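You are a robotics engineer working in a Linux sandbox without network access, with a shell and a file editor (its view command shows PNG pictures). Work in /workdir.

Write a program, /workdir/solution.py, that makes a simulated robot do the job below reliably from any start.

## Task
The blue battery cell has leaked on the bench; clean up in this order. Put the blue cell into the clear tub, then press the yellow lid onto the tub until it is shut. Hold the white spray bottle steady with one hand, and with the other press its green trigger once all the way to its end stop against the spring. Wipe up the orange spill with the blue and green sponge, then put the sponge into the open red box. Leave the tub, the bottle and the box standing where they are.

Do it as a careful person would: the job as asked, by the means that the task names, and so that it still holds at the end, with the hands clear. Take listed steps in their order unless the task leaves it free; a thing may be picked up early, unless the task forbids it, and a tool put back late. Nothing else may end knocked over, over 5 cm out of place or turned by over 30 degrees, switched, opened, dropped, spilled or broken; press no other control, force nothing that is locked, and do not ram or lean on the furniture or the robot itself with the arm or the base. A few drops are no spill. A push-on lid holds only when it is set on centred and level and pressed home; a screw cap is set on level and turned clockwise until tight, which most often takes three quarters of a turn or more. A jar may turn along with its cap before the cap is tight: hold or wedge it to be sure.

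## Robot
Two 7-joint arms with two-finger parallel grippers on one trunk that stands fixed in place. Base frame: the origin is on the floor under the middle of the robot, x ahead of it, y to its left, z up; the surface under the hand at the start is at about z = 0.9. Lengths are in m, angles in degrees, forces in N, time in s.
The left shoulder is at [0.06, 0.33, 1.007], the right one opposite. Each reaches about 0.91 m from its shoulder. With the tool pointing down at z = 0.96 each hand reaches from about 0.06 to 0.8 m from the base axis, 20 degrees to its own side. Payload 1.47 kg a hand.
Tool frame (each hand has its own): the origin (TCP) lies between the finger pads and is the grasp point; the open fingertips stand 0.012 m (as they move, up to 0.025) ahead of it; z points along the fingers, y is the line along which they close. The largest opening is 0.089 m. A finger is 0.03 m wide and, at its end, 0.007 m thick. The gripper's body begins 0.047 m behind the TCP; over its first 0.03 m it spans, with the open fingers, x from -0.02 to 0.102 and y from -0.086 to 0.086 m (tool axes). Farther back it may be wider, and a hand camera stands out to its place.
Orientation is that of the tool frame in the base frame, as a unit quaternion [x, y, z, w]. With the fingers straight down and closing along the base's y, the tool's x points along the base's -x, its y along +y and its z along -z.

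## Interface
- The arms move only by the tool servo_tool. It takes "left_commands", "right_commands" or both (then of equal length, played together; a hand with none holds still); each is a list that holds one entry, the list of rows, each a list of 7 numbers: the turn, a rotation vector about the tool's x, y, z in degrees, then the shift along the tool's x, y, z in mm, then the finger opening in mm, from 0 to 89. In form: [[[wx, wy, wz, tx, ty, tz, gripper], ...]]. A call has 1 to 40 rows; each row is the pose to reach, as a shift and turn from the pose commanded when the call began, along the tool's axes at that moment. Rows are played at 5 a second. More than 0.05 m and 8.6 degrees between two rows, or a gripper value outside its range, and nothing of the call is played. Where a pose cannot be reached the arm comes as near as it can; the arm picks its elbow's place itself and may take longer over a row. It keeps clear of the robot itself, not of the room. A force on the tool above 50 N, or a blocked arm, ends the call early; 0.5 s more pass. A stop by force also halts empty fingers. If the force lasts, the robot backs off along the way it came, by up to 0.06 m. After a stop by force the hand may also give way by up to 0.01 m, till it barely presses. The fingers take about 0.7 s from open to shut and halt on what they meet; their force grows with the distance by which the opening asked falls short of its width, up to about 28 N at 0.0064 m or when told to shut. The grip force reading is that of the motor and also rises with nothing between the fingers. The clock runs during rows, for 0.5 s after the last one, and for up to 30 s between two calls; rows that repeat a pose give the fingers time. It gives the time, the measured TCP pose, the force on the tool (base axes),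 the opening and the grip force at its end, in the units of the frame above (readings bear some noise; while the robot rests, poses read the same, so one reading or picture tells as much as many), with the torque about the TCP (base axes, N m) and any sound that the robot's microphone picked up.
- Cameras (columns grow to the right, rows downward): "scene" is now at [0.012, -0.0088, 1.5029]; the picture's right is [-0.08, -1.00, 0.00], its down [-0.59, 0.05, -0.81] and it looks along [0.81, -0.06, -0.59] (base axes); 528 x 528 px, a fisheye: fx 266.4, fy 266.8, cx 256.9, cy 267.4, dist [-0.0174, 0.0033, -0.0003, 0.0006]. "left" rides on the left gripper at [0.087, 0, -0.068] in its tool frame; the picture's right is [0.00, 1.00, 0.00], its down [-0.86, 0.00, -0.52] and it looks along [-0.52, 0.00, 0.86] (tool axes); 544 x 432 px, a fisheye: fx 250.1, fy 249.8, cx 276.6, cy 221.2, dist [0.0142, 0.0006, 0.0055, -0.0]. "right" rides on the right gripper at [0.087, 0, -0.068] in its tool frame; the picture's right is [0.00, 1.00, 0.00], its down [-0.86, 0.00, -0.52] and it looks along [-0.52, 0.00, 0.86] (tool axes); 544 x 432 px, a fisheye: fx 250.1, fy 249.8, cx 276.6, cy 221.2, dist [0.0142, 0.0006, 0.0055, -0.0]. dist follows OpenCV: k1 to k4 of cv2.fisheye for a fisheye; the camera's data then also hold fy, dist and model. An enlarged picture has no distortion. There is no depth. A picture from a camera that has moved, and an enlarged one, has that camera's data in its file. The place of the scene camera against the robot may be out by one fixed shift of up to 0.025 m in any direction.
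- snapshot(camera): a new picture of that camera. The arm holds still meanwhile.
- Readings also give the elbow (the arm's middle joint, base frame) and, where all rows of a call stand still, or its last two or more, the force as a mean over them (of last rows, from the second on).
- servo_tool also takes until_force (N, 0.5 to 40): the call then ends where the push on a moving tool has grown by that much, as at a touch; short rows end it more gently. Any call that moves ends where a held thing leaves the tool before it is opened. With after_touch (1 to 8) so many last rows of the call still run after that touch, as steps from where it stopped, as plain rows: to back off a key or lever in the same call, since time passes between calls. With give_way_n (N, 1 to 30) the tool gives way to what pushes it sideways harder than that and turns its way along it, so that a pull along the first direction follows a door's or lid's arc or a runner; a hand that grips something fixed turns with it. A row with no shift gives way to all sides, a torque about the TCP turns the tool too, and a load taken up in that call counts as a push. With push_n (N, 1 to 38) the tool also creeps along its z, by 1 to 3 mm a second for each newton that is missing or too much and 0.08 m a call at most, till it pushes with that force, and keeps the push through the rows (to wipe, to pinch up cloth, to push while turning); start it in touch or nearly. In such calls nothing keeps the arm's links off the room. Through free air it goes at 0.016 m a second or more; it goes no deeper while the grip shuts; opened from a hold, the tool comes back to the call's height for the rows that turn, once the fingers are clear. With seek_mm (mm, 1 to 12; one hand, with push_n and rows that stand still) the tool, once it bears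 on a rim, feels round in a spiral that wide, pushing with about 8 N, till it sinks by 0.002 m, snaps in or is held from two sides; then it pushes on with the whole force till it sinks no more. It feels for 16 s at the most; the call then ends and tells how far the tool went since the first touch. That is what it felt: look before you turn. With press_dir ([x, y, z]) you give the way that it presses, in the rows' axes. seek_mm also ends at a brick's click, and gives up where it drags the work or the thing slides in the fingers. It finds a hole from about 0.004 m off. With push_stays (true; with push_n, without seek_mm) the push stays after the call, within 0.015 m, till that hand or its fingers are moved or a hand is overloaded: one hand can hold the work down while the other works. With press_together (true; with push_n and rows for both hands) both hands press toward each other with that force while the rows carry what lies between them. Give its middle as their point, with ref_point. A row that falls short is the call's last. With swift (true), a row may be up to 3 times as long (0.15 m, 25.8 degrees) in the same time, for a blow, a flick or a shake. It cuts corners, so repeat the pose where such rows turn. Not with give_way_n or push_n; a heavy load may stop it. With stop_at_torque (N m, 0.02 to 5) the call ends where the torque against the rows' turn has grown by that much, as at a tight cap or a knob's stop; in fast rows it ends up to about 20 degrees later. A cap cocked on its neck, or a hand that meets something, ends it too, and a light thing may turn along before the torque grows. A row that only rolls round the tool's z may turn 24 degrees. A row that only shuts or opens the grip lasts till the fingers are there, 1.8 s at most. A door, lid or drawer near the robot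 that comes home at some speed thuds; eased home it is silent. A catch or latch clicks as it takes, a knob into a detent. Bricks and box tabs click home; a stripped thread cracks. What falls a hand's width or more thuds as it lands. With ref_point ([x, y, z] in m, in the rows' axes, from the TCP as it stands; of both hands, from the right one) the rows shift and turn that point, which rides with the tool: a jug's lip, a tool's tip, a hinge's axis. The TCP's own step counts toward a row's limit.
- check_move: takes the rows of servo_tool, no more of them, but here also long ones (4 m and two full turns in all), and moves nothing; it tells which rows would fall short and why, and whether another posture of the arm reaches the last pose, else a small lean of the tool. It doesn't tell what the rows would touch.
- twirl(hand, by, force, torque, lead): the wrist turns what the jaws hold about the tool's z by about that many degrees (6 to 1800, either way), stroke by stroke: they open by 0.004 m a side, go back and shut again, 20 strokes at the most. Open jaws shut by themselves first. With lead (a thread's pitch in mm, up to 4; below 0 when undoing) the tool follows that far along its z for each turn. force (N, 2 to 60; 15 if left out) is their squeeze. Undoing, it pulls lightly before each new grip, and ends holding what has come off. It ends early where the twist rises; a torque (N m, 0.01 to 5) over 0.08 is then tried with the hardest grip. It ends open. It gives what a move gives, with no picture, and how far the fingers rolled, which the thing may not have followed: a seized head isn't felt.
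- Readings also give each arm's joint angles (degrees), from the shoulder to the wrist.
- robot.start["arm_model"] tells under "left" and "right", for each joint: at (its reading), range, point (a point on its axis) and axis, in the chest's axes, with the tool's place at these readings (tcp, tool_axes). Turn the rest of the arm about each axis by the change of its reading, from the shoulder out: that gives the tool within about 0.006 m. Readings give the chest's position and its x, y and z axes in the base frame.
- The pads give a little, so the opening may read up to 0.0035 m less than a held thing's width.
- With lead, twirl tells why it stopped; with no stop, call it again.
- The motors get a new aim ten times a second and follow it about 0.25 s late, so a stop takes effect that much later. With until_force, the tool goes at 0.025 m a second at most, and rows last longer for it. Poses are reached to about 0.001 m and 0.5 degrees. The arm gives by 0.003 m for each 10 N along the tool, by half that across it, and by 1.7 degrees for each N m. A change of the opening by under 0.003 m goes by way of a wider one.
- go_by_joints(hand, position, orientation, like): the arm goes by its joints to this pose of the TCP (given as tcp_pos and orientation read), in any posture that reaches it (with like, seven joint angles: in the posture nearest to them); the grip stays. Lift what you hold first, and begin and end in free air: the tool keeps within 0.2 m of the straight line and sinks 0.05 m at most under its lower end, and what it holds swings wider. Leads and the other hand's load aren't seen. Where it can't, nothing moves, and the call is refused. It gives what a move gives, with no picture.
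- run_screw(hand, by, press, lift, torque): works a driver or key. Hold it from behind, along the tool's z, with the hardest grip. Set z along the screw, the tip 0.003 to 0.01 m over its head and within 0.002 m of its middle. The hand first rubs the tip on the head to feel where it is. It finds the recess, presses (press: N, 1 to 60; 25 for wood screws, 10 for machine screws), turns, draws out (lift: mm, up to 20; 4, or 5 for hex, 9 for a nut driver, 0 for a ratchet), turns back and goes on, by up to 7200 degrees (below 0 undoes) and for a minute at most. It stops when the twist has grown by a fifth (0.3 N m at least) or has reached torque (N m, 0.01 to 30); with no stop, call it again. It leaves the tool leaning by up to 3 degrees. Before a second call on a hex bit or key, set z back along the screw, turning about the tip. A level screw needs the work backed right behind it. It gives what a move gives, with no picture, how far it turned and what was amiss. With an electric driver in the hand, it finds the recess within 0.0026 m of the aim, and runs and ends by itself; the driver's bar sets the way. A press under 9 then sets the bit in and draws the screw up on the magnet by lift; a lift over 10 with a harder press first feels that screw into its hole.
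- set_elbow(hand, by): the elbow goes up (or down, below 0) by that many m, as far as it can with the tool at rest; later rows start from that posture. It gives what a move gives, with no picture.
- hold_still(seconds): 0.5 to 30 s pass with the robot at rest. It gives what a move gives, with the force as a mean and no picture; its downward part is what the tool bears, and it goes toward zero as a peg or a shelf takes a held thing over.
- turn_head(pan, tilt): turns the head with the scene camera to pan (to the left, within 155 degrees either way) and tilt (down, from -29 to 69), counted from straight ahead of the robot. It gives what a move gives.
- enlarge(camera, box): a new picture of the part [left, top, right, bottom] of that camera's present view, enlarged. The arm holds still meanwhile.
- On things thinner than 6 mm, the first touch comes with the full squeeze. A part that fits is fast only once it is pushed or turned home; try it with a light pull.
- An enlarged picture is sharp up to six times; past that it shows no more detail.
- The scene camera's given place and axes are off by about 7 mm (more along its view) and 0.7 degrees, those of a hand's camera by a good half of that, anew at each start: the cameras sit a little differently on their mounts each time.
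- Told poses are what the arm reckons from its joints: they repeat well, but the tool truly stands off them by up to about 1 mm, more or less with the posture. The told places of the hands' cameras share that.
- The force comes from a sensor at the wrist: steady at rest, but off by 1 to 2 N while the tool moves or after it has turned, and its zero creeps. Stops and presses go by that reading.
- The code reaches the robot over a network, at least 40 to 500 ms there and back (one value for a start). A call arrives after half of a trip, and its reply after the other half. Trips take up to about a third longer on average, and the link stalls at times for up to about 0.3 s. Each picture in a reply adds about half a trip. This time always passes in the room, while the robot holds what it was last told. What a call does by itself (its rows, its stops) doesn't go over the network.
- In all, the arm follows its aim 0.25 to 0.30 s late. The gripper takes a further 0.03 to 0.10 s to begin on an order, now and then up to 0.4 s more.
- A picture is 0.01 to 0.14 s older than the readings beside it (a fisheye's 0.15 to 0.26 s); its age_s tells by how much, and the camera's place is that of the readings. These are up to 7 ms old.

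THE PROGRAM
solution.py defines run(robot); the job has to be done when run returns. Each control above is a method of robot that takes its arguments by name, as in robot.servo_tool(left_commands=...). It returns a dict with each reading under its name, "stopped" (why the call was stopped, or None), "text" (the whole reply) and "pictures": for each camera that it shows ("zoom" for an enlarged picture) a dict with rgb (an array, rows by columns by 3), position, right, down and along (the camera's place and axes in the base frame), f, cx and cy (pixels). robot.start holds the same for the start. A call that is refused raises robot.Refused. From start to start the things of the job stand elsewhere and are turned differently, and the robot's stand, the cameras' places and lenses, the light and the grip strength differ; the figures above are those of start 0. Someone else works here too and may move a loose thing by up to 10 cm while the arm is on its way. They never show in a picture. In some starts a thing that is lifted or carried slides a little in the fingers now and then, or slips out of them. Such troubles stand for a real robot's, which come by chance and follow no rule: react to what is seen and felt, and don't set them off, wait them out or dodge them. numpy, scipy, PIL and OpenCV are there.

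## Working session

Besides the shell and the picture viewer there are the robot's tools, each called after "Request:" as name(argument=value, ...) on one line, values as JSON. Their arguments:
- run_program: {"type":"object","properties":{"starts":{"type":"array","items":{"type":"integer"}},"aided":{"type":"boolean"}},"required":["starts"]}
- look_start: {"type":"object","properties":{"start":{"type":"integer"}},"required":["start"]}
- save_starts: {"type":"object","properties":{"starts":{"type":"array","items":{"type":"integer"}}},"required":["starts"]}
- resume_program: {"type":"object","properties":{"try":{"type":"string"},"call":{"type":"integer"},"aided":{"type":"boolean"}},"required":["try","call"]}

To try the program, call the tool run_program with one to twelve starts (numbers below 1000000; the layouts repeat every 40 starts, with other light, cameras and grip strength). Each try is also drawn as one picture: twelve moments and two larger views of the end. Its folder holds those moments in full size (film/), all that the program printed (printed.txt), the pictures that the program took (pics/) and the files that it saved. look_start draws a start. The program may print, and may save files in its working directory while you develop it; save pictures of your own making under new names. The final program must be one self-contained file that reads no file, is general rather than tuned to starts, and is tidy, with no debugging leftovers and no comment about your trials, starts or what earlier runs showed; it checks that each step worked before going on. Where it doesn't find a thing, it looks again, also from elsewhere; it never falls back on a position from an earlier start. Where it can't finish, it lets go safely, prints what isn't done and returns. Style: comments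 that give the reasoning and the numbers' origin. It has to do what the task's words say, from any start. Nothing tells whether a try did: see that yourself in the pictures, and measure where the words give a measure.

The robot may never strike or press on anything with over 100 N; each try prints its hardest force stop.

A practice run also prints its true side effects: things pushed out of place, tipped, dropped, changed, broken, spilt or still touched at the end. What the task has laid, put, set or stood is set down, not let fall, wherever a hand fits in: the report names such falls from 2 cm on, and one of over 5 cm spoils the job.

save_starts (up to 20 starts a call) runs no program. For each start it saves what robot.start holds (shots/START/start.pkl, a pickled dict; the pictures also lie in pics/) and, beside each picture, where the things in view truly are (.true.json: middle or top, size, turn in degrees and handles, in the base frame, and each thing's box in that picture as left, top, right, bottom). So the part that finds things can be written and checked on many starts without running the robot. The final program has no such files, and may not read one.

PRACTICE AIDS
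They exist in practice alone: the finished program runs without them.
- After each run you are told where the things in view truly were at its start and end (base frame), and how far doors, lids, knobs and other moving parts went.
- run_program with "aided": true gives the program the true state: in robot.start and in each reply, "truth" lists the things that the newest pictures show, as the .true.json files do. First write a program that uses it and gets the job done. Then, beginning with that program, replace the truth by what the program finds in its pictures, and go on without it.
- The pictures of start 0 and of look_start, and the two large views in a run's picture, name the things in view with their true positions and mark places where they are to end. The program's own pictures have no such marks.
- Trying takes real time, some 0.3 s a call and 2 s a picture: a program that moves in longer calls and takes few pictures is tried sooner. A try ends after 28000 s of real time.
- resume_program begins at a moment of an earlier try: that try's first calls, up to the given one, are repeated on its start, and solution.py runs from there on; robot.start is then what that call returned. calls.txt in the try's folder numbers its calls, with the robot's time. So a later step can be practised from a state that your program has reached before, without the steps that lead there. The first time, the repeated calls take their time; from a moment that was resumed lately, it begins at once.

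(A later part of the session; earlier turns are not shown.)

Request:
run_program(starts=[21,30,32,33,34,38,39], aided=true)

```text
start 21: the program ran to its end; ended at 949 s after 483 calls; force stops 0; side effects: none; picture: runs/029_start21/film.png
truly, at the start (base frame, m): battery cell middle [0.637, -0.054, 0.932], turned 98.0 degrees; sample tub middle [0.815, -0.433, 0.941], turned 54.0 degrees; spray bottle middle [0.733, 0.191, 1.035], turned 178.0 degrees; spray bottle trigger middle [0.77, 0.189, 1.125], turned to -0.0 degrees (shut 0.0, open 20.0); cleaning sponge middle [0.599, 0.1, 0.916]; reject box middle [0.294, 0.036, 0.93], turned -29.0 degrees; reject box lid middle [0.328, 0.097, 1.015], turned to 105.0 degrees (shut 0.0, open 105.0); contact arm middle [0.474, 0.2, 1.075], turned to 108.0 degrees (shut 0.0, open 108.0); battery cell middle [0.361, -0.243, 0.94], turned 167.0 degrees; battery cell middle [0.361, -0.264, 0.94], turned 157.0 degrees; battery cell middle [0.379, -0.233, 0.94], turned -57.0 degrees; battery cell middle [0.379, -0.253, 0.94], turned -74.0 degrees; battery cell middle [0.361, -0.284, 0.94], turned 94.0 degrees; battery cell middle [0.379, -0.274, 0.94], turned 43.0 degrees; battery cell middle [0.361, -0.305, 0.94], turned 157.0 degrees; battery cell middle [0.379, -0.294, 0.94], turned 47.0 degrees
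truly, at the end (base frame, m): sample tub middle [0.807, -0.418, 0.941], turned 49.0 degrees; spray bottle middle [0.736, 0.191, 1.035], turned 178.0 degrees; cleaning sponge middle [0.305, 0.037, 0.936]; reject box middle [0.294, 0.036, 0.93], turned -29.0 degrees; emergency stop middle [0.295, -0.52, 0.99], slid to 0.0 (shut 0.0, open 0.008); cell analyser plug middle [0.214, 0.39, 0.96], turned 90.0 degrees; station selector middle [0.3, -0.62, 0.971], turned to 45.0 degrees (shut -45.0, open 45.0); lift down button middle [0.373, -0.585, 0.965], slid to -0.0 (shut 0.0, open 0.004); main switch middle [0.3, -0.715, 0.971], turned to 45.0 degrees (shut -45.0, open 45.0); lift up button middle [0.373, -0.655, 0.965], slid to -0.0 (shut 0.0, open 0.004); battery cell middle [0.361, -0.386, 0.94], turned 59.0 degrees; battery cell middle [0.361, -0.366, 0.94], turned -51.0 degrees
truly, parts that move: spray bottle trigger turns from 0 (shut) to 20 (open) degrees: -0 at the start, -0 to -0 on the way, -0 at the end; reject box lid turns from 0 (shut) to 105 (open) degrees: 105 at the start, 105 to 105 on the way, 105 at the end; contact arm turns from 0 (shut) to 108 (open) degrees: 108 at the start, 108 to 108 on the way, 108 at the end; emergency stop slides from 0 (shut) to 8 (open) mm: 0 at the start, 0 to 0 on the way, 0 at the end; sprung contact pin slides from 0 (shut) to 3 (open) mm: -0 at the start, -0 to -0 on the way, -0 at the end; analyser power switch turns from 9 (shut) to -9 (open) degrees: 9 at the start, 9 to 9 on the way, 9 at the end; mode dial turns from -55 (shut) to 55 (open) degrees: -0 at the start, -0 to -0 on the way, -0 at the end; start button slides from 0 (shut) to 4 (open) mm: -0 at the start, -0 to -0 on the way, -0 at the end
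While trying to spray once: stopped in row 8 (left hand): the arm was blocked (upper arm on something outside); the commanded pose is now the measured one
While trying to spray once: stopped in row 1 (left hand): the arm was blocked (upper arm on something outside); the commanded pose is now the measured one
All done.

start 30: the program ran to its end; ended at 607 s after 309 calls; force stops 0; side effects: none; picture: runs/029_start30/film.png
truly, at the start (base frame, m): battery cell middle [0.44, 0.193, 0.932], turned 15.0 degrees; sample tub middle [0.514, 0.363, 0.941], turned 150.0 degrees; spray bottle middle [0.254, -0.152, 1.035], turned 149.0 degrees; spray bottle trigger middle [0.286, -0.171, 1.125], turned to -0.0 degrees (shut 0.0, open 20.0); cleaning sponge middle [0.488, -0.043, 0.916]; reject box middle [0.813, 0.097, 0.93], turned -159.0 degrees; contact arm middle [0.676, -0.05, 1.075], turned to 108.0 degrees (shut 0.0, open 108.0); mode dial middle [0.61, -0.135, 0.962], turned to -0.0 degrees (shut -55.0, open 55.0); tub lid middle [0.32, 0.4, 0.905], turned -90.0 degrees; start button middle [0.6, -0.203, 0.955], slid to -0.0 (shut 0.0, open 0.004); cell analyser middle [0.635, -0.12, 0.961], turned -90.0 degrees; analyser power switch middle [0.652, -0.203, 0.956], turned to 9.0 degrees (shut 9.0, open -9.0)
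truly, at the end (base frame, m): sample tub middle [0.504, 0.377, 0.941], turned 149.0 degrees; spray bottle middle [0.253, -0.152, 1.035], turned 149.0 degrees; spray bottle trigger middle [0.285, -0.171, 1.125], turned to -0.0 degrees (shut 0.0, open 20.0); cleaning sponge middle [0.793, 0.089, 0.936]; reject box middle [0.813, 0.097, 0.93], turned -159.0 degrees
truly, parts that move: spray bottle trigger turns from 0 (shut) to 20 (open) degrees: -0 at the start, -0 to 20 on the way, -0 at the end; contact arm turns from 0 (shut) to 108 (open) degrees: 108 at the start, 108 to 108 on the way, 108 at the end; mode dial turns from -55 (shut) to 55 (open) degrees: -0 at the start, -0 to -0 on the way, -0 at the end; start button slides from 0 (shut) to 4 (open) mm: -0 at the start, -0 to -0 on the way, -0 at the end; analyser power switch turns from 9 (shut) to -9 (open) degrees: 9 at the start, 9 to 9 on the way, 9 at the end; bench scale tare button slides from 0 (shut) to 2 (open) mm: -0 at the start, -0 to -0 on the way, -0 at the end; reject box lid turns from 0 (shut) to 105 (open) degrees: 105 at the start, 105 to 105 on the way, 105 at the end; upper bench drawer slides from 0 (shut) to 290 (open) mm: 0 at the start, 0 to 0 on the way, 0 at the end
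All done.

start 32: the program ran to its end; ended at 577 s after 266 calls; force stops 0; side effects: none; picture: runs/029_start32/film.png
truly, at the start (base frame, m): battery cell middle [0.432, -0.009, 0.932], turned 104.0 degrees; sample tub middle [0.717, 0.323, 0.941], turned 150.0 degrees; spray bottle middle [0.484, -0.14, 1.035], turned 6.0 degrees; spray bottle trigger middle [0.448, -0.144, 1.125], turned to -0.0 degrees (shut 0.0, open 20.0); cleaning sponge middle [0.549, 0.113, 0.916]; reject box middle [0.871, 0.029, 0.93], turned -73.0 degrees; tub lid middle [0.47, 0.3, 0.905], turned -90.0 degrees
truly, at the end (base frame, m): sample tub middle [0.711, 0.327, 0.941], turned 150.0 degrees; spray bottle middle [0.485, -0.139, 1.035], turned 6.0 degrees; spray bottle trigger middle [0.449, -0.143, 1.125], turned to -0.0 degrees (shut 0.0, open 20.0); cleaning sponge middle [0.854, 0.048, 0.936]; reject box middle [0.871, 0.029, 0.93], turned -73.0 degrees
truly, parts that move: spray bottle trigger turns from 0 (shut) to 20 (open) degrees: -0 at the start, -0 to 20 on the way, -0 at the end; sprung contact pin slides from 0 (shut) to 3 (open) mm: -0 at the start, -0 to -0 on the way, -0 at the end; contact arm turns from 0 (shut) to 108 (open) degrees: 108 at the start, 108 to 108 on the way, 108 at the end; mode dial turns from -55 (shut) to 55 (open) degrees: -0 at the start, -0 to -0 on the way, -0 at the end; start button slides from 0 (shut) to 4 (open) mm: -0 at the start, -0 to -0 on the way, -0 at the end; analyser power switch turns from 9 (shut) to -9 (open) degrees: 9 at the start, 9 to 9 on the way, 9 at the end; bench scale tare button slides from 0 (shut) to 2 (open) mm: -0 at the start, -0 to -0 on the way, -0 at the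 end; upper bench drawer slides from 0 (shut) to 290 (open) mm: 0 at the start, 0 to 0 on the way, 0 at the end
All done.

start 33: the program ran to its end; ended at 629 s after 266 calls; force stops 0; side effects: none; picture: runs/029_start33/film.png
truly, at the start (base frame, m): battery cell middle [0.373, -0.017, 0.932], turned 106.0 degrees; sample tub middle [0.567, 0.037, 0.941], turned 18.0 degrees; spray bottle middle [0.457, -0.208, 1.035], turned 143.0 degrees; spray bottle trigger middle [0.486, -0.23, 1.125], turned to -0.0 degrees (shut 0.0, open 20.0); cleaning sponge middle [0.615, -0.33, 0.916]; reject box middle [0.804, 0.006, 0.93], turned 30.0 degrees; tub lid middle [0.47, 0.2, 0.905], turned -90.0 degrees
truly, at the end (base frame, m): sample tub middle [0.566, 0.044, 0.941], turned 20.0 degrees; spray bottle middle [0.455, -0.207, 1.035], turned 143.0 degrees; spray bottle trigger middle [0.485, -0.229, 1.125], turned to -0.0 degrees (shut 0.0, open 20.0); cleaning sponge middle [0.787, -0.008, 0.936]; reject box middle [0.804, 0.006, 0.93], turned 30.0 degrees
truly, parts that move: spray bottle trigger turns from 0 (shut) to 20 (open) degrees: -0 at the start, -0 to 20 on the way, -0 at the end; contact arm turns from 0 (shut) to 108 (open) degrees: 108 at the start, 108 to 108 on the way, 108 at the end; mode dial turns from -55 (shut) to 55 (open) degrees: -0 at the start, -0 to -0 on the way, -0 at the end; start button slides from 0 (shut) to 4 (open) mm: -0 at the start, -0 to -0 on the way, -0 at the end; analyser power switch turns from 9 (shut) to -9 (open) degrees: 9 at the start, 9 to 9 on the way, 9 at the end; bench scale tare button slides from 0 (shut) to 2 (open) mm: -0 at the start, -0 to -0 on the way, -0 at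 the end; reject box lid turns from 0 (shut) to 105 (open) degrees: 105 at the start, 105 to 105 on the way, 105 at the end; sprung contact pin slides from 0 (shut) to 3 (open) mm: -0 at the start, -0 to -0 on the way, -0 at the end
All done.

start 34: the program ran to its end; ended at 679 s after 306 calls; force stops 0; side effects: none; picture: runs/029_start34/film.png
truly, at the start (base frame, m): battery cell middle [0.515, -0.324, 0.932], turned -68.0 degrees; sample tub middle [0.41, 0.184, 0.941], turned -46.0 degrees; spray bottle middle [0.368, -0.422, 1.035], turned 91.0 degrees; spray bottle trigger middle [0.369, -0.458, 1.125], turned to -0.0 degrees (shut 0.0, open 20.0); cleaning sponge middle [0.444, -0.179, 0.916]; reject box middle [0.844, -0.227, 0.93], turned 130.0 degrees; tub lid middle [0.32, 0.0, 0.905], turned -90.0 degrees; contact arm middle [0.676, -0.45, 1.075], turned to 108.0 degrees (shut 0.0, open 108.0)
truly, at the end (base frame, m): sample tub middle [0.404, 0.175, 0.941], turned -46.0 degrees; spray bottle middle [0.364, -0.42, 1.035], turned 91.0 degrees; spray bottle trigger middle [0.365, -0.456, 1.125], turned to -0.0 degrees (shut 0.0, open 20.0); cleaning sponge middle [0.836, -0.207, 0.936]; reject box middle [0.844, -0.227, 0.93], turned 130.0 degrees
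truly, parts that move: spray bottle trigger turns from 0 (shut) to 20 (open) degrees: -0 at the start, -0 to 20 on the way, -0 at the end; contact arm turns from 0 (shut) to 108 (open) degrees: 108 at the start, 108 to 108 on the way, 108 at the end; mode dial turns from -55 (shut) to 55 (open) degrees: -0 at the start, -0 to -0 on the way, -0 at the end; start button slides from 0 (shut) to 4 (open) mm: -0 at the start, -0 to -0 on the way, -0 at the end; analyser power switch turns from 9 (shut) to -9 (open) degrees: 9 at the start, 9 to 9 on the way, 9 at the end; reject box lid turns from 0 (shut) to 105 (open) degrees: 105 at the start, 105 to 105 on the way, 105 at the end; upper bench drawer slides from 0 (shut) to 290 (open) mm: 0 at the start, 0 to 0 on the way, 0 at the end; air valve turns from 90 (shut) to 0 (open) degrees: 0 at the start, 0 to 0 on the way, 0 at the end
All done.

start 38: the program ran to its end; ended at 551 s after 271 calls; force stops 0; side effects: none; picture: runs/029_start38/film.png
truly, at the start (base frame, m): battery cell middle [0.557, 0.119, 0.932], turned -40.0 degrees; sample tub middle [0.481, 0.307, 0.941], turned 107.0 degrees; spray bottle middle [0.555, -0.362, 1.035], turned -166.0 degrees; spray bottle trigger middle [0.591, -0.354, 1.125], turned to -0.0 degrees (shut 0.0, open 20.0); cleaning sponge middle [0.756, -0.176, 0.916]; reject box middle [0.9, -0.08, 0.93], turned 48.0 degrees; tub lid middle [0.42, 0.1, 0.905], turned -90.0 degrees
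truly, at the end (base frame, m): sample tub middle [0.479, 0.312, 0.941], turned 107.0 degrees; spray bottle middle [0.555, -0.363, 1.035], turned -168.0 degrees; spray bottle trigger middle [0.591, -0.355, 1.125], turned to -0.0 degrees (shut 0.0, open 20.0); cleaning sponge middle [0.887, -0.093, 0.936]; reject box middle [0.9, -0.08, 0.93], turned 49.0 degrees
truly, parts that move: spray bottle trigger turns from 0 (shut) to 20 (open) degrees: -0 at the start, -0 to -0 on the way, -0 at the end; contact arm turns from 0 (shut) to 108 (open) degrees: 108 at the start, 108 to 108 on the way, 108 at the end; mode dial turns from -55 (shut) to 55 (open) degrees: -0 at the start, -0 to -0 on the way, -0 at the end; start button slides from 0 (shut) to 4 (open) mm: -0 at the start, -0 to -0 on the way, -0 at the end; analyser power switch turns from 9 (shut) to -9 (open) degrees: 9 at the start, 9 to 9 on the way, 9 at the end; reject box lid turns from 0 (shut) to 105 (open) degrees: 105 at the start, 105 to 105 on the way, 105 at the end; sprung contact pin slides from 0 (shut) to 3 (open) mm: -0 at the start, -0 to -0 on the way, -0 at the end; upper bench drawer slides from 0 (shut) to 290 (open) mm: 0 at the start, 0 to 0 on the way, 0 at the end
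All done.

start 39: the program ran to its end; ended at 598 s after 286 calls; force stops 0; side effects: none; picture: runs/029_start39/film.png
truly, at the start (base frame, m): battery cell middle [0.521, -0.146, 0.932], turned 71.0 degrees; sample tub middle [0.743, 0.191, 0.941], turned -151.0 degrees; spray bottle middle [0.491, -0.323, 1.035], turned 126.0 degrees; spray bottle trigger middle [0.513, -0.353, 1.125], turned to -0.0 degrees (shut 0.0, open 20.0); cleaning sponge middle [0.734, -0.044, 0.916]; reject box middle [0.869, -0.056, 0.93], turned -97.0 degrees; tub lid middle [0.52, 0.25, 0.905], turned -90.0 degrees
truly, at the end (base frame, m): sample tub middle [0.738, 0.199, 0.941], turned -154.0 degrees; spray bottle middle [0.49, -0.323, 1.035], turned 126.0 degrees; spray bottle trigger middle [0.511, -0.353, 1.125], turned to -0.0 degrees (shut 0.0, open 20.0); cleaning sponge middle [0.851, -0.074, 0.936]; reject box middle [0.869, -0.056, 0.93], turned -97.0 degrees
truly, parts that move: spray bottle trigger turns from 0 (shut) to 20 (open) degrees: -0 at the start, -0 to 20 on the way, -0 at the end; contact arm turns from 0 (shut) to 108 (open) degrees: 108 at the start, 108 to 108 on the way, 108 at the end; mode dial turns from -55 (shut) to 55 (open) degrees: -0 at the start, -0 to -0 on the way, -0 at the end; reject box lid turns from 0 (shut) to 105 (open) degrees: 105 at the start, 105 to 105 on the way, 105 at the end; start button slides from 0 (shut) to 4 (open) mm: -0 at the start, -0 to -0 on the way, -0 at the end; analyser power switch turns from 9 (shut) to -9 (open) degrees: 9 at the start, 9 to 9 on the way, 9 at the end; bench scale tare button slides from 0 (shut) to 2 (open) mm: -0 at the start, -0 to -0 on the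 way, -0 at the end; upper bench drawer slides from 0 (shut) to 290 (open) mm: 0 at the start, 0 to 0 on the way, 0 at the end
All done.
```

```bash
cd /workdir; ls; wc -l src/*.py
```

```text
dev
pics
runs
shots
solution.py
src
start0
    20 src/p00_head.py
   146 src/p10_geom.py
   309 src/p20_world.py
    95 src/p30_rig.py
    71 src/p40_things.py
    33 src/p45_bench.py
   119 src/p50_view.py
   131 src/p52_find.py
    42 src/p54_tub.py
    99 src/p56_room.py
   282 src/p60_job.py
    92 src/p62_survey.py
   240 src/p70_carry.py
    84 src/p71_drag.py
   225 src/p72_lid.py
   170 src/p74_spray.py
    80 src/p76_wipe.py
   114 src/p78_box.py
    67 src/p90_main.py
  2419 total
```

```bash
cd /workdir; grep -i 'leant\|hardest' runs/029_start21/log.txt | cut -c1-300; cat runs/029_start21/printed.txt | cut -c1-250 | tail -30
```

```text
321 servo l 589.5 [0.6547, 0.2214, 1.222] F [0.6, 1.0, -0.8] w 0.0497 0.1  stopped in row 8 (left hand): the arm was blocked (upper arm on something outside); the commanded pose is now the measur the left upper arm leant on something, up to 60 N hardest press of base, trunk or arm so far: 60 N stops
322 servo l 591.4 [0.6452, 0.1926, 1.2808] F [0.5, 0.7, 0.0] w 0.0497 0.0   the left upper arm leant on something, up to 46 N hardest press of base, trunk or arm so far: 60 N stops so far: 1
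324 servo l 595.4 [0.5741, 0.2373, 1.3884] F [0.3, 0.1, -0.4] w 0.0497 0.0   hardest press of base, trunk or arm so far: 60 N stops so far: 1
325 servo l 596.4 [0.5549, 0.2416, 1.4113] F [0.0, 1.2, -0.9] w 0.0497 0.1   hardest press of base, trunk or arm so far: 60 N stops so far: 1
326 servo l 597.3 [0.5337, 0.2422, 1.4354] F [0.2, -0.7, -0.3] w 0.0497 0.1   the left upper arm leant on something, up to 22 N hardest press of base, trunk or arm so far: 60 N stops so far: 1
327 servo l 598.3 [0.5276, 0.2436, 1.4412] F [0.4, 0.5, 0.2] w 0.0497 0.1  stopped in row 1 (left hand): the arm was blocked (upper arm on something outside); the commanded pose is now the measur the left upper arm leant on something, up to 45 N hardest press of base, trunk or arm so far: 60 N stops
328 servo l 599.4 [0.5356, 0.2409, 1.4349] F [0.4, 0.6, -0.2] w 0.0497 0.1   the left upper arm leant on something, up to 29 N hardest press of base, trunk or arm so far: 60 N stops so far: 2
330 servo l 605.2 [0.5207, 0.2459, 1.4267] F [0.4, 0.4, 0.1] w 0.0497 0.0   hardest press of base, trunk or arm so far: 60 N stops so far: 2
331 servo l 606.2 [0.5122, 0.2502, 1.4233] F [0.3, 0.9, 0.0] w 0.0497 0.1   hardest press of base, trunk or arm so far: 60 N stops so far: 2
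332 servo l 607.1 [0.5032, 0.2536, 1.4198] F [0.4, 0.3, -0.6] w 0.0497 0.2   hardest press of base, trunk or arm so far: 60 N stops so far: 2
333 servo l 608.0 [0.4943, 0.2582, 1.4179] F [0.1, 0.1, 0.0] w 0.0497 0.1   hardest press of base, trunk or arm so far: 60 N stops so far: 2
334 servo l 609.0 [0.4838, 0.2634, 1.4162] F [0.1, 0.2, 0.0] w 0.0497 0.2   hardest press of base, trunk or arm so far: 60 N stops so far: 2
335 servo l 610.0 [0.4738, 0.2696, 1.414] F [0.3, 0.1, 0.4] w 0.0497 0.0   hardest press of base, trunk or arm so far: 60 N stops so far: 2
336 servo l 610.9 [0.4638, 0.2758, 1.4115] F [0.3, 0.2, 0.0] w 0.0497 0.0   hardest press of base, trunk or arm so far: 60 N stops so far: 2
337 servo l 611.8 [0.4532, 0.2815, 1.4101] F [0.2, -0.1, -0.1] w 0.0497 0.0   hardest press of base, trunk or arm so far: 60 N stops so far: 2
338 servo l 615.4 [0.285, 0.3982, 1.3834] F [-1.4, -1.2, -1.0] w 0.0497 0.1   hardest press of base, trunk or arm so far: 60 N stops so far: 2
339 go_by l 616.7 [0.2835, 0.3993, 1.3835] F [-1.7, -0.6, -1.0] w 0.0497 0.1 1.0  hardest press of base, trunk or arm so far: 60 N stops so far: 2
340 servo l 619.8 [0.1598, 0.5002, 1.3203] F [-2.3, -0.8, -2.6] w 0.0497 0.0   hardest press of base, trunk or arm so far: 60 N stops so far: 2
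341 servo r 622.3 [0.2798, -0.3586, 1.3285] F [-0.7, -2.3, 4.2] w 0.0 22.8   hardest press of base, trunk or arm so far: 60 N stops so far: 2
342 go_by r 623.4 [0.2785, -0.3573, 1.3289] F [-0.8, -2.5, 4.2] w 0.0 22.8 2.0  hardest press of base, trunk or arm so far: 60 N stops so far: 2
343 servo r 624.9 [0.2858, -0.2829, 1.332] F [-1.0, -2.7, 5.0] w 0.0 21.7   hardest press of base, trunk or arm so far: 60 N stops so far: 2
344 go_by r 625.9 [0.2862, -0.2834, 1.3323] F [-0.8, -3.2, 5.2] w 0.0 22.4 2.0  hardest press of base, trunk or arm so far: 60 N stops so far: 2
347 servo r 628.6 [0.2851, -0.2147, 1.3323] F [-0.6, -3.4, 5.1] w 0.0 22.3   hardest press of base, trunk or arm so far: 60 N stops so far: 2
350 servo r 631.3 [0.3447, -0.2483, 1.332] F [-1.3, -2.7, 5.2] w 0.0 22.1   hardest press of base, trunk or arm so far: 60 N stops so far: 2
353 servo l 635.1 [0.2234, 0.3394, 1.3321] F [-3.2, -0.9, -3.7] w 0.0497 0.1   hardest press of base, trunk or arm so far: 60 N stops so far: 2
354 go_by l 636.2 [0.2224, 0.3391, 1.3317] F [-3.5, -1.5, -3.8] w 0.0497 0.0 0.0  hardest press of base, trunk or arm so far: 60 N stops so far: 2
357 servo l 639.0 [0.2234, 0.4087, 1.3322] F [-3.1, -1.3, -4.0] w 0.0497 0.0   hardest press of base, trunk or arm so far: 60 N stops so far: 2
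360 servo l 641.9 [0.2836, 0.3743, 1.3316] F [-3.4, -1.3, -4.0] w 0.0497 0.0   hardest press of base, trunk or arm so far: 60 N stops so far: 2
363 servo r 650.3 [0.6066, -0.4275, 1.2784] F [-0.3, -0.1, -0.2] w 0.0 22.9   hardest press of base, trunk or arm so far: 60 N stops so far: 2
366 servo r 653.2 [0.6073, -0.3575, 1.2784] F [0.0, 0.0, -0.4] w 0.0 22.4   hardest press of base, trunk or arm so far: 60 N stops so far: 2
369 servo r 656.0 [0.6668, -0.3932, 1.2785] F [-0.3, -0.1, -0.2] w 0.0 22.5   hardest press of base, trunk or arm so far: 60 N stops so far: 2
372 servo l 662.2 [0.3859, 0.3551, 1.2296] F [-1.0, 0.2, -0.8] w 0.0497 0.0   hardest press of base, trunk or arm so far: 60 N stops so far: 2
373 servo l 666.5 [0.6036, 0.1411, 1.2791] F [-0.2, -0.1, -0.2] w 0.0497 0.1   hardest press of base, trunk or arm so far: 60 N stops so far: 2
376 servo l 669.3 [0.6039, 0.2101, 1.2778] F [0.3, 0.2, 0.2] w 0.0497 0.1   hardest press of base, trunk or arm so far: 60 N stops so far: 2
379 servo l 672.2 [0.664, 0.1754, 1.2778] F [0.3, -0.1, 0.1] w 0.0497 0.0   hardest press of base, trunk or arm so far: 60 N stops so far: 2
382 servo r 692.3 [0.1588, -0.4988, 1.3202] F [0.1, -0.7, 1.8] w 0.0 23.1   hardest press of base, trunk or arm so far: 60 N stops so far: 2
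383 go_by r 693.3 [0.1596, -0.4998, 1.3203] F [-0.1, -1.3, 1.6] w 0.0 22.5 0.0  hardest press of base, trunk or arm so far: 60 N stops so far: 2
384 servo l 697.2 [0.4422, 0.3255, 1.4179] F [0.5, 0.5, -0.7] w 0.0497 0.1   hardest press of base, trunk or arm so far: 60 N stops so far: 2
385 servo l 700.1 [0.6807, 0.2847, 1.2073] F [0.6, 1.1, -0.7] w 0.0497 0.0   hardest press of base, trunk or arm so far: 60 N stops so far: 2
386 go_by l 702.1 [0.6805, 0.286, 1.2067] F [0.3, 1.0, -0.3] w 0.0497 0.1 4.0  hardest press of base, trunk or arm so far: 60 N stops so far: 2
389 servo l 707.3 [0.5376, 0.1417, 1.114] F [-1.4, 0.8, -1.1] w 0.0497 0.1   hardest press of base, trunk or arm so far: 60 N stops so far: 2
390 go_by l 708.6 [0.5366, 0.1415, 1.1157] F [-1.3, 0.5, -1.0] w 0.0497 0.0 1.0  hardest press of base, trunk or arm so far: 60 N stops so far: 2
391 servo l 710.2 [0.4643, 0.124, 1.1077] F [-2.6, 0.1, -1.5] w 0.0497 0.1   hardest press of base, trunk or arm so far: 60 N stops so far: 2
392 servo l 712.6 [0.5901, 0.1681, 1.1362] F [-2.1, -0.6, -1.6] w 0.0497 0.1   hardest press of base, trunk or arm so far: 60 N stops so far: 2
393 go_by l 714.0 [0.59, 0.1686, 1.1368] F [-1.9, -0.4, -1.1] w 0.0497 0.1 0.0  hardest press of base, trunk or arm so far: 60 N stops so far: 2
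394 servo l 715.7 [0.6496, 0.1476, 1.223] F [-1.7, -1.2, -0.9] w 0.0497 0.0   hardest press of base, trunk or arm so far: 60 N stops so far: 2
397 servo l 721.4 [0.2436, 0.0606, 1.0872] F [-0.4, 0.7, 0.3] w 0.0497 0.1   hardest press of base, trunk or arm so far: 60 N stops so far: 2
398 go_by l 722.4 [0.2437, 0.0606, 1.0874] F [-0.2, 0.7, -0.3] w 0.0497 0.2 1.0  hardest press of base, trunk or arm so far: 60 N stops so far: 2
401 servo l 750.9 [0.2446, 0.0613, 1.1476] F [0.0, 0.6, 0.2] w 0.0497 0.1   hardest press of base, trunk or arm so far: 60 N stops so far: 2
402 servo l 754.2 [0.5716, 0.1525, 1.0415] F [-0.9, 0.6, -0.5] w 0.0497 0.0   hardest press of base, trunk or arm so far: 60 N stops so far: 2
405 servo r 761.8 [0.1602, -0.4999, 1.3201] F [-0.3, -1.4, 1.8] w 0.0855 0.1   hardest press of base, trunk or arm so far: 60 N stops so far: 2
406 servo l 765.9 [0.1624, 0.5001, 1.32] F [-1.8, -0.2, -2.6] w 0.0497 0.1   hardest press of base, trunk or arm so far: 60 N stops so far: 2
407 go_by l 767.0 [0.16, 0.5007, 1.32] F [-2.5, -0.3, -2.0] w 0.0497 0.1 1.0  hardest press of base, trunk or arm so far: 60 N stops so far: 2
408 servo r 772.1 [0.6005, -0.1479, 1.3409] F [-0.4, -4.5, 3.3] w 0.0855 0.1   hardest press of base, trunk or arm so far: 60 N stops so far: 2
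409 go_by r 774.6 [0.5999, -0.1465, 1.3392] F [-0.5, -4.6, 3.6] w 0.0855 0.1 3.0  hardest press of base, trunk or arm so far: 60 N stops so far: 2
410 servo r 777.8 [0.5536, 0.0958, 1.0049] F [-0.8, -3.7, 4.8] w 0.0855 0.0   hardest press of base, trunk or arm so far: 60 N stops so far: 2
411 go_by r 778.9 [0.5529, 0.0965, 1.0049] F [-0.8, -4.3, 5.0] w 0.0855 0.1 2.0  hardest press of base, trunk or arm so far: 60 N stops so far: 2
414 servo r 781.7 [0.5587, 0.0971, 0.9858] F [-0.8, -4.2, 5.1] w 0.0855 0.0   hardest press of base, trunk or arm so far: 60 N stops so far: 2
415 servo r 784.3 [0.5674, 0.097, 0.9363] F [0.0, 0.0, 0.1] w 0.0855 0.0   hardest press of base, trunk or arm so far: 60 N stops so far: 2
416 servo r 785.6 [0.5675, 0.0982, 0.9403] F [-1.8, -0.5, 3.3] w 0.0403 7.0   hardest press of base, trunk or arm so far: 60 N stops so far: 2
417 servo r 787.1 [0.5547, 0.0968, 1.0061] F [0.0, 0.1, -0.2] w 0.0395 4.7   hardest press of base, trunk or arm so far: 60 N stops so far: 2
418 servo r 790.5 [0.7078, -0.005, 0.9793] F [-0.1, -0.3, 0.6] w 0.0395 5.4   hardest press of base, trunk or arm so far: 60 N stops so far: 2
419 go_by r 792.7 [0.7072, -0.0053, 0.9771] F [-0.1, -0.4, 0.4] w 0.0395 5.4 1.0  hardest press of base, trunk or arm so far: 60 N stops so far: 2
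420 servo r 793.6 [0.7234, -0.0192, 0.9762] F [-0.5, -0.2, 0.5] w 0.0395 4.8   hardest press of base, trunk or arm so far: 60 N stops so far: 2
421 servo r 794.4 [0.7241, -0.0201, 0.9754] F [-0.4, -0.2, 0.5] w 0.0395 5.2   hardest press of base, trunk or arm so far: 60 N stops so far: 2
422 servo r 796.1 [0.724, -0.0198, 0.9548] F [0.3, -0.1, -0.2] w 0.0395 5.2   hardest press of base, trunk or arm so far: 60 N stops so far: 2
423 servo r 798.4 [0.7244, -0.0198, 0.9437] F [0.0, 0.0, 1.6] w 0.04 5.7  stopped in row 8 (right hand): the force on the tool changed by as much as was asked; the commanded pose now lies on the hardest press of base, trunk or arm so far: 60 N stops so far: 2
424 servo r 802.3 [0.7236, -0.02, 0.9432] F [-0.2, 0.8, 1.8] w 0.04 5.8   hardest press of base, trunk or arm so far: 60 N stops so far: 2
425 servo r 803.3 [0.7238, -0.0207, 0.9749] F [0.0, 0.0, -0.5] w 0.0395 5.1   hardest press of base, trunk or arm so far: 60 N stops so far: 2
426 servo r 804.7 [0.7258, 0.0136, 0.9754] F [0.0, 0.3, -0.2] w 0.0395 4.8   hardest press of base, trunk or arm so far: 60 N stops so far: 2
427 servo r 805.5 [0.7257, 0.0136, 0.9752] F [0.0, 0.1, -0.2] w 0.0395 5.0   hardest press of base, trunk or arm so far: 60 N stops so far: 2
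428 servo r 807.3 [0.7255, 0.0135, 0.9548] F [0.0, -0.1, -0.2] w 0.0395 5.0   hardest press of base, trunk or arm so far: 60 N stops so far: 2
429 servo r 809.5 [0.7256, 0.014, 0.944] F [0.0, -0.2, 1.6] w 0.04 5.7  stopped in row 8 (right hand): the force on the tool changed by as much as was asked; the commanded pose now lies on the hardest press of base, trunk or arm so far: 60 N stops so far: 2
430 servo r 811.7 [0.726, 0.0139, 0.9439] F [-0.1, 0.6, 1.5] w 0.04 5.1   hardest press of base, trunk or arm so far: 60 N stops so far: 2
431 servo r 812.9 [0.726, 0.0138, 0.9755] F [0.1, -0.2, -0.1] w 0.0395 5.0   hardest press of base, trunk or arm so far: 60 N stops so far: 2
432 servo r 820.4 [0.6815, 0.0147, 1.0322] F [1.0, 5.2, -6.9] w 0.0395 4.5   hardest press of base, trunk or arm so far: 60 N stops so far: 2
433 go_by r 821.6 [0.6813, 0.0144, 1.0327] F [1.2, 5.1, -7.1] w 0.0395 4.7 1.0  hardest press of base, trunk or arm so far: 60 N stops so far: 2
436 servo r 829.5 [0.6676, 0.0533, 1.0309] F [0.9, 1.3, -4.2] w 0.0395 5.3   hardest press of base, trunk or arm so far: 60 N stops so far: 2
437 go_by r 830.8 [0.668, 0.0534, 1.0309] F [1.0, 1.4, -4.1] w 0.0395 5.0 0.0  hardest press of base, trunk or arm so far: 60 N stops so far: 2
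440 servo r 866.1 [0.3814, 0.0021, 1.0938] F [1.4, 4.7, -7.5] w 0.0395 4.7   hardest press of base, trunk or arm so far: 60 N stops so far: 2
441 servo r 874.4 [0.3869, -0.1548, 1.0487] F [1.0, 5.8, -5.7] w 0.0395 5.2   hardest press of base, trunk or arm so far: 60 N stops so far: 2
442 go_by r 875.7 [0.3876, -0.1556, 1.0487] F [0.9, 5.6, -5.9] w 0.0395 4.8 2.0  hardest press of base, trunk or arm so far: 60 N stops so far: 2
443 servo r 877.6 [0.389, -0.1748, 1.0471] F [0.9, 5.2, -4.7] w 0.0395 4.8   hardest press of base, trunk or arm so far: 60 N stops so far: 2
444 servo l 878.6 [0.16, 0.5003, 1.3202] F [-2.5, -0.4, -2.7] w 0.0697 0.1   hardest press of base, trunk or arm so far: 60 N stops so far: 2
445 servo l 880.4 [0.3026, 0.3225, 1.3225] F [-3.3, -0.8, -3.2] w 0.0697 0.1   hardest press of base, trunk or arm so far: 60 N stops so far: 2
446 go_by l 881.6 [0.3033, 0.3241, 1.322] F [-3.1, -0.8, -3.2] w 0.0697 0.0 2.0  hardest press of base, trunk or arm so far: 60 N stops so far: 2
447 servo l 883.5 [0.3918, 0.0881, 1.2475] F [-2.9, -0.6, -3.3] w 0.0697 0.0   hardest press of base, trunk or arm so far: 60 N stops so far: 2
448 go_by l 884.7 [0.391, 0.0876, 1.2467] F [-2.9, -1.0, -3.5] w 0.0697 0.1 3.0  hardest press of base, trunk or arm so far: 60 N stops so far: 2
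449 servo l 886.8 [0.4032, -0.0842, 1.1386] F [-2.3, -0.9, -3.7] w 0.0697 0.0   hardest press of base, trunk or arm so far: 60 N stops so far: 2
450 go_by l 888.0 [0.4028, -0.0837, 1.139] F [-2.3, -0.9, -3.7] w 0.0697 0.1 4.0  hardest press of base, trunk or arm so far: 60 N stops so far: 2
453 servo l 892.7 [0.4136, -0.1076, 1.0839] F [0.3, 0.2, 0.5] w 0.0697 0.2   hardest press of base, trunk or arm so far: 60 N stops so far: 2
454 servo l 894.0 [0.4137, -0.1072, 1.0842] F [0.3, 0.5, 0.3] w 0.0164 9.2   hardest press of base, trunk or arm so far: 60 N stops so far: 2
455 servo r 895.2 [0.389, -0.1748, 1.047] F [0.8, 5.2, -4.5] w 0.0889 0.0   hardest press of base, trunk or arm so far: 60 N stops so far: 2
456 servo r 896.7 [0.3849, -0.2301, 1.0686] F [0.9, 5.3, -4.8] w 0.0889 0.1   hardest press of base, trunk or arm so far: 60 N stops so far: 2
457 servo r 901.5 [0.334, -0.2473, 1.1429] F [1.1, 7.1, -7.2] w 0.0889 0.0   hardest press of base, trunk or arm so far: 60 N stops so far: 2
458 go_by r 902.6 [0.3331, -0.2477, 1.1422] F [1.1, 7.0, -7.0] w 0.0889 0.0 2.0  hardest press of base, trunk or arm so far: 60 N stops so far: 2
459 servo r 906.0 [0.2824, -0.325, 1.2131] F [1.1, 6.6, -7.1] w 0.0889 0.0   hardest press of base, trunk or arm so far: 60 N stops so far: 2
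460 go_by r 907.1 [0.2815, -0.3253, 1.2127] F [1.1, 6.5, -7.3] w 0.0889 0.0 0.0  hardest press of base, trunk or arm so far: 60 N stops so far: 2
461 servo r 909.8 [0.2349, -0.4071, 1.2707] F [1.3, 4.9, -6.1] w 0.0889 0.0   hardest press of base, trunk or arm so far: 60 N stops so far: 2
462 go_by r 910.9 [0.2343, -0.4067, 1.2709] F [1.1, 5.0, -6.0] w 0.0889 0.1 1.0  hardest press of base, trunk or arm so far: 60 N stops so far: 2
463 servo r 914.0 [0.1607, -0.501, 1.3198] F [0.6, 2.8, -4.1] w 0.0889 0.0   hardest press of base, trunk or arm so far: 60 N stops so far: 2
464 go_by r 915.0 [0.1596, -0.4996, 1.3197] F [0.6, 3.5, -3.9] w 0.0889 0.1 1.0  hardest press of base, trunk or arm so far: 60 N stops so far: 2
465 servo l 920.7 [0.4122, -0.1128, 1.1935] F [-1.4, -0.8, -1.2] w 0.0164 8.8   hardest press of base, trunk or arm so far: 60 N stops so far: 2
466 servo l 923.4 [0.3194, 0.013, 1.0447] F [-2.2, -0.1, -2.6] w 0.0164 9.2   hardest press of base, trunk or arm so far: 60 N stops so far: 2
469 servo l 925.7 [0.3196, 0.0128, 1.0448] F [-2.1, -0.2, -2.8] w 0.0164 9.3   hardest press of base, trunk or arm so far: 60 N stops so far: 2
470 servo l 928.9 [0.3187, 0.0129, 0.9874] F [-0.2, 0.1, -0.3] w 0.0164 9.1   hardest press of base, trunk or arm so far: 60 N stops so far: 2
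471 servo l 931.4 [0.3198, 0.0129, 0.9708] F [0.5, -0.1, 1.6] w 0.0164 8.9  stopped in row 8 (left hand): the force on the tool changed by as much as was asked; the commanded pose now lies on the  hardest press of base, trunk or arm so far: 60 N stops so far: 2
472 servo l 932.5 [0.3186, 0.013, 0.9709] F [-0.1, -0.3, 0.0] w 0.0437 0.0   hardest press of base, trunk or arm so far: 60 N stops so far: 2
473 servo l 934.2 [0.3183, 0.0121, 1.044] F [0.0, -0.2, -0.1] w 0.0437 0.1   hardest press of base, trunk or arm so far: 60 N stops so far: 2
474 servo l 935.7 [0.3438, 0.0032, 1.0858] F [-0.1, -0.2, -0.2] w 0.0437 0.0   hardest press of base, trunk or arm so far: 60 N stops so far: 2
478 servo l 941.8 [0.3429, 0.2289, 1.2519] F [1.1, 0.2, 1.5] w 0.0437 0.0   hardest press of base, trunk or arm so far: 60 N stops so far: 2
479 go_by l 943.4 [0.3436, 0.2302, 1.2514] F [1.0, 0.4, 2.2] w 0.0437 0.1 1.0  hardest press of base, trunk or arm so far: 60 N stops so far: 2
480 servo l 945.0 [0.2623, 0.3445, 1.3132] F [2.3, 0.7, 2.5] w 0.0437 0.1   hardest press of base, trunk or arm so far: 60 N stops so far: 2
481 go_by l 946.2 [0.2627, 0.3455, 1.3137] F [1.9, 0.6, 2.5] w 0.0437 0.1 1.0  hardest press of base, trunk or arm so far: 60 N stops so far: 2
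482 servo l 947.9 [0.16, 0.5006, 1.3199] F [2.6, 0.2, 3.5] w 0.0437 0.0   hardest press of base, trunk or arm so far: 60 N stops so far: 2
483 go_by l 948.9 [0.16, 0.5001, 1.3202] F [2.4, 0.8, 3.5] w 0.0437 0.1 1.0  hardest press of base, trunk or arm so far: 60 N stops so far: 2
While trying to spray once: stopped in row 8 (left hand): the arm was blocked (upper arm on something outside); the commanded pose is now the measured one
While trying to spray once: stopped in row 1 (left hand): the arm was blocked (upper arm on something outside); the commanded pose is now the measured one
All done.
```

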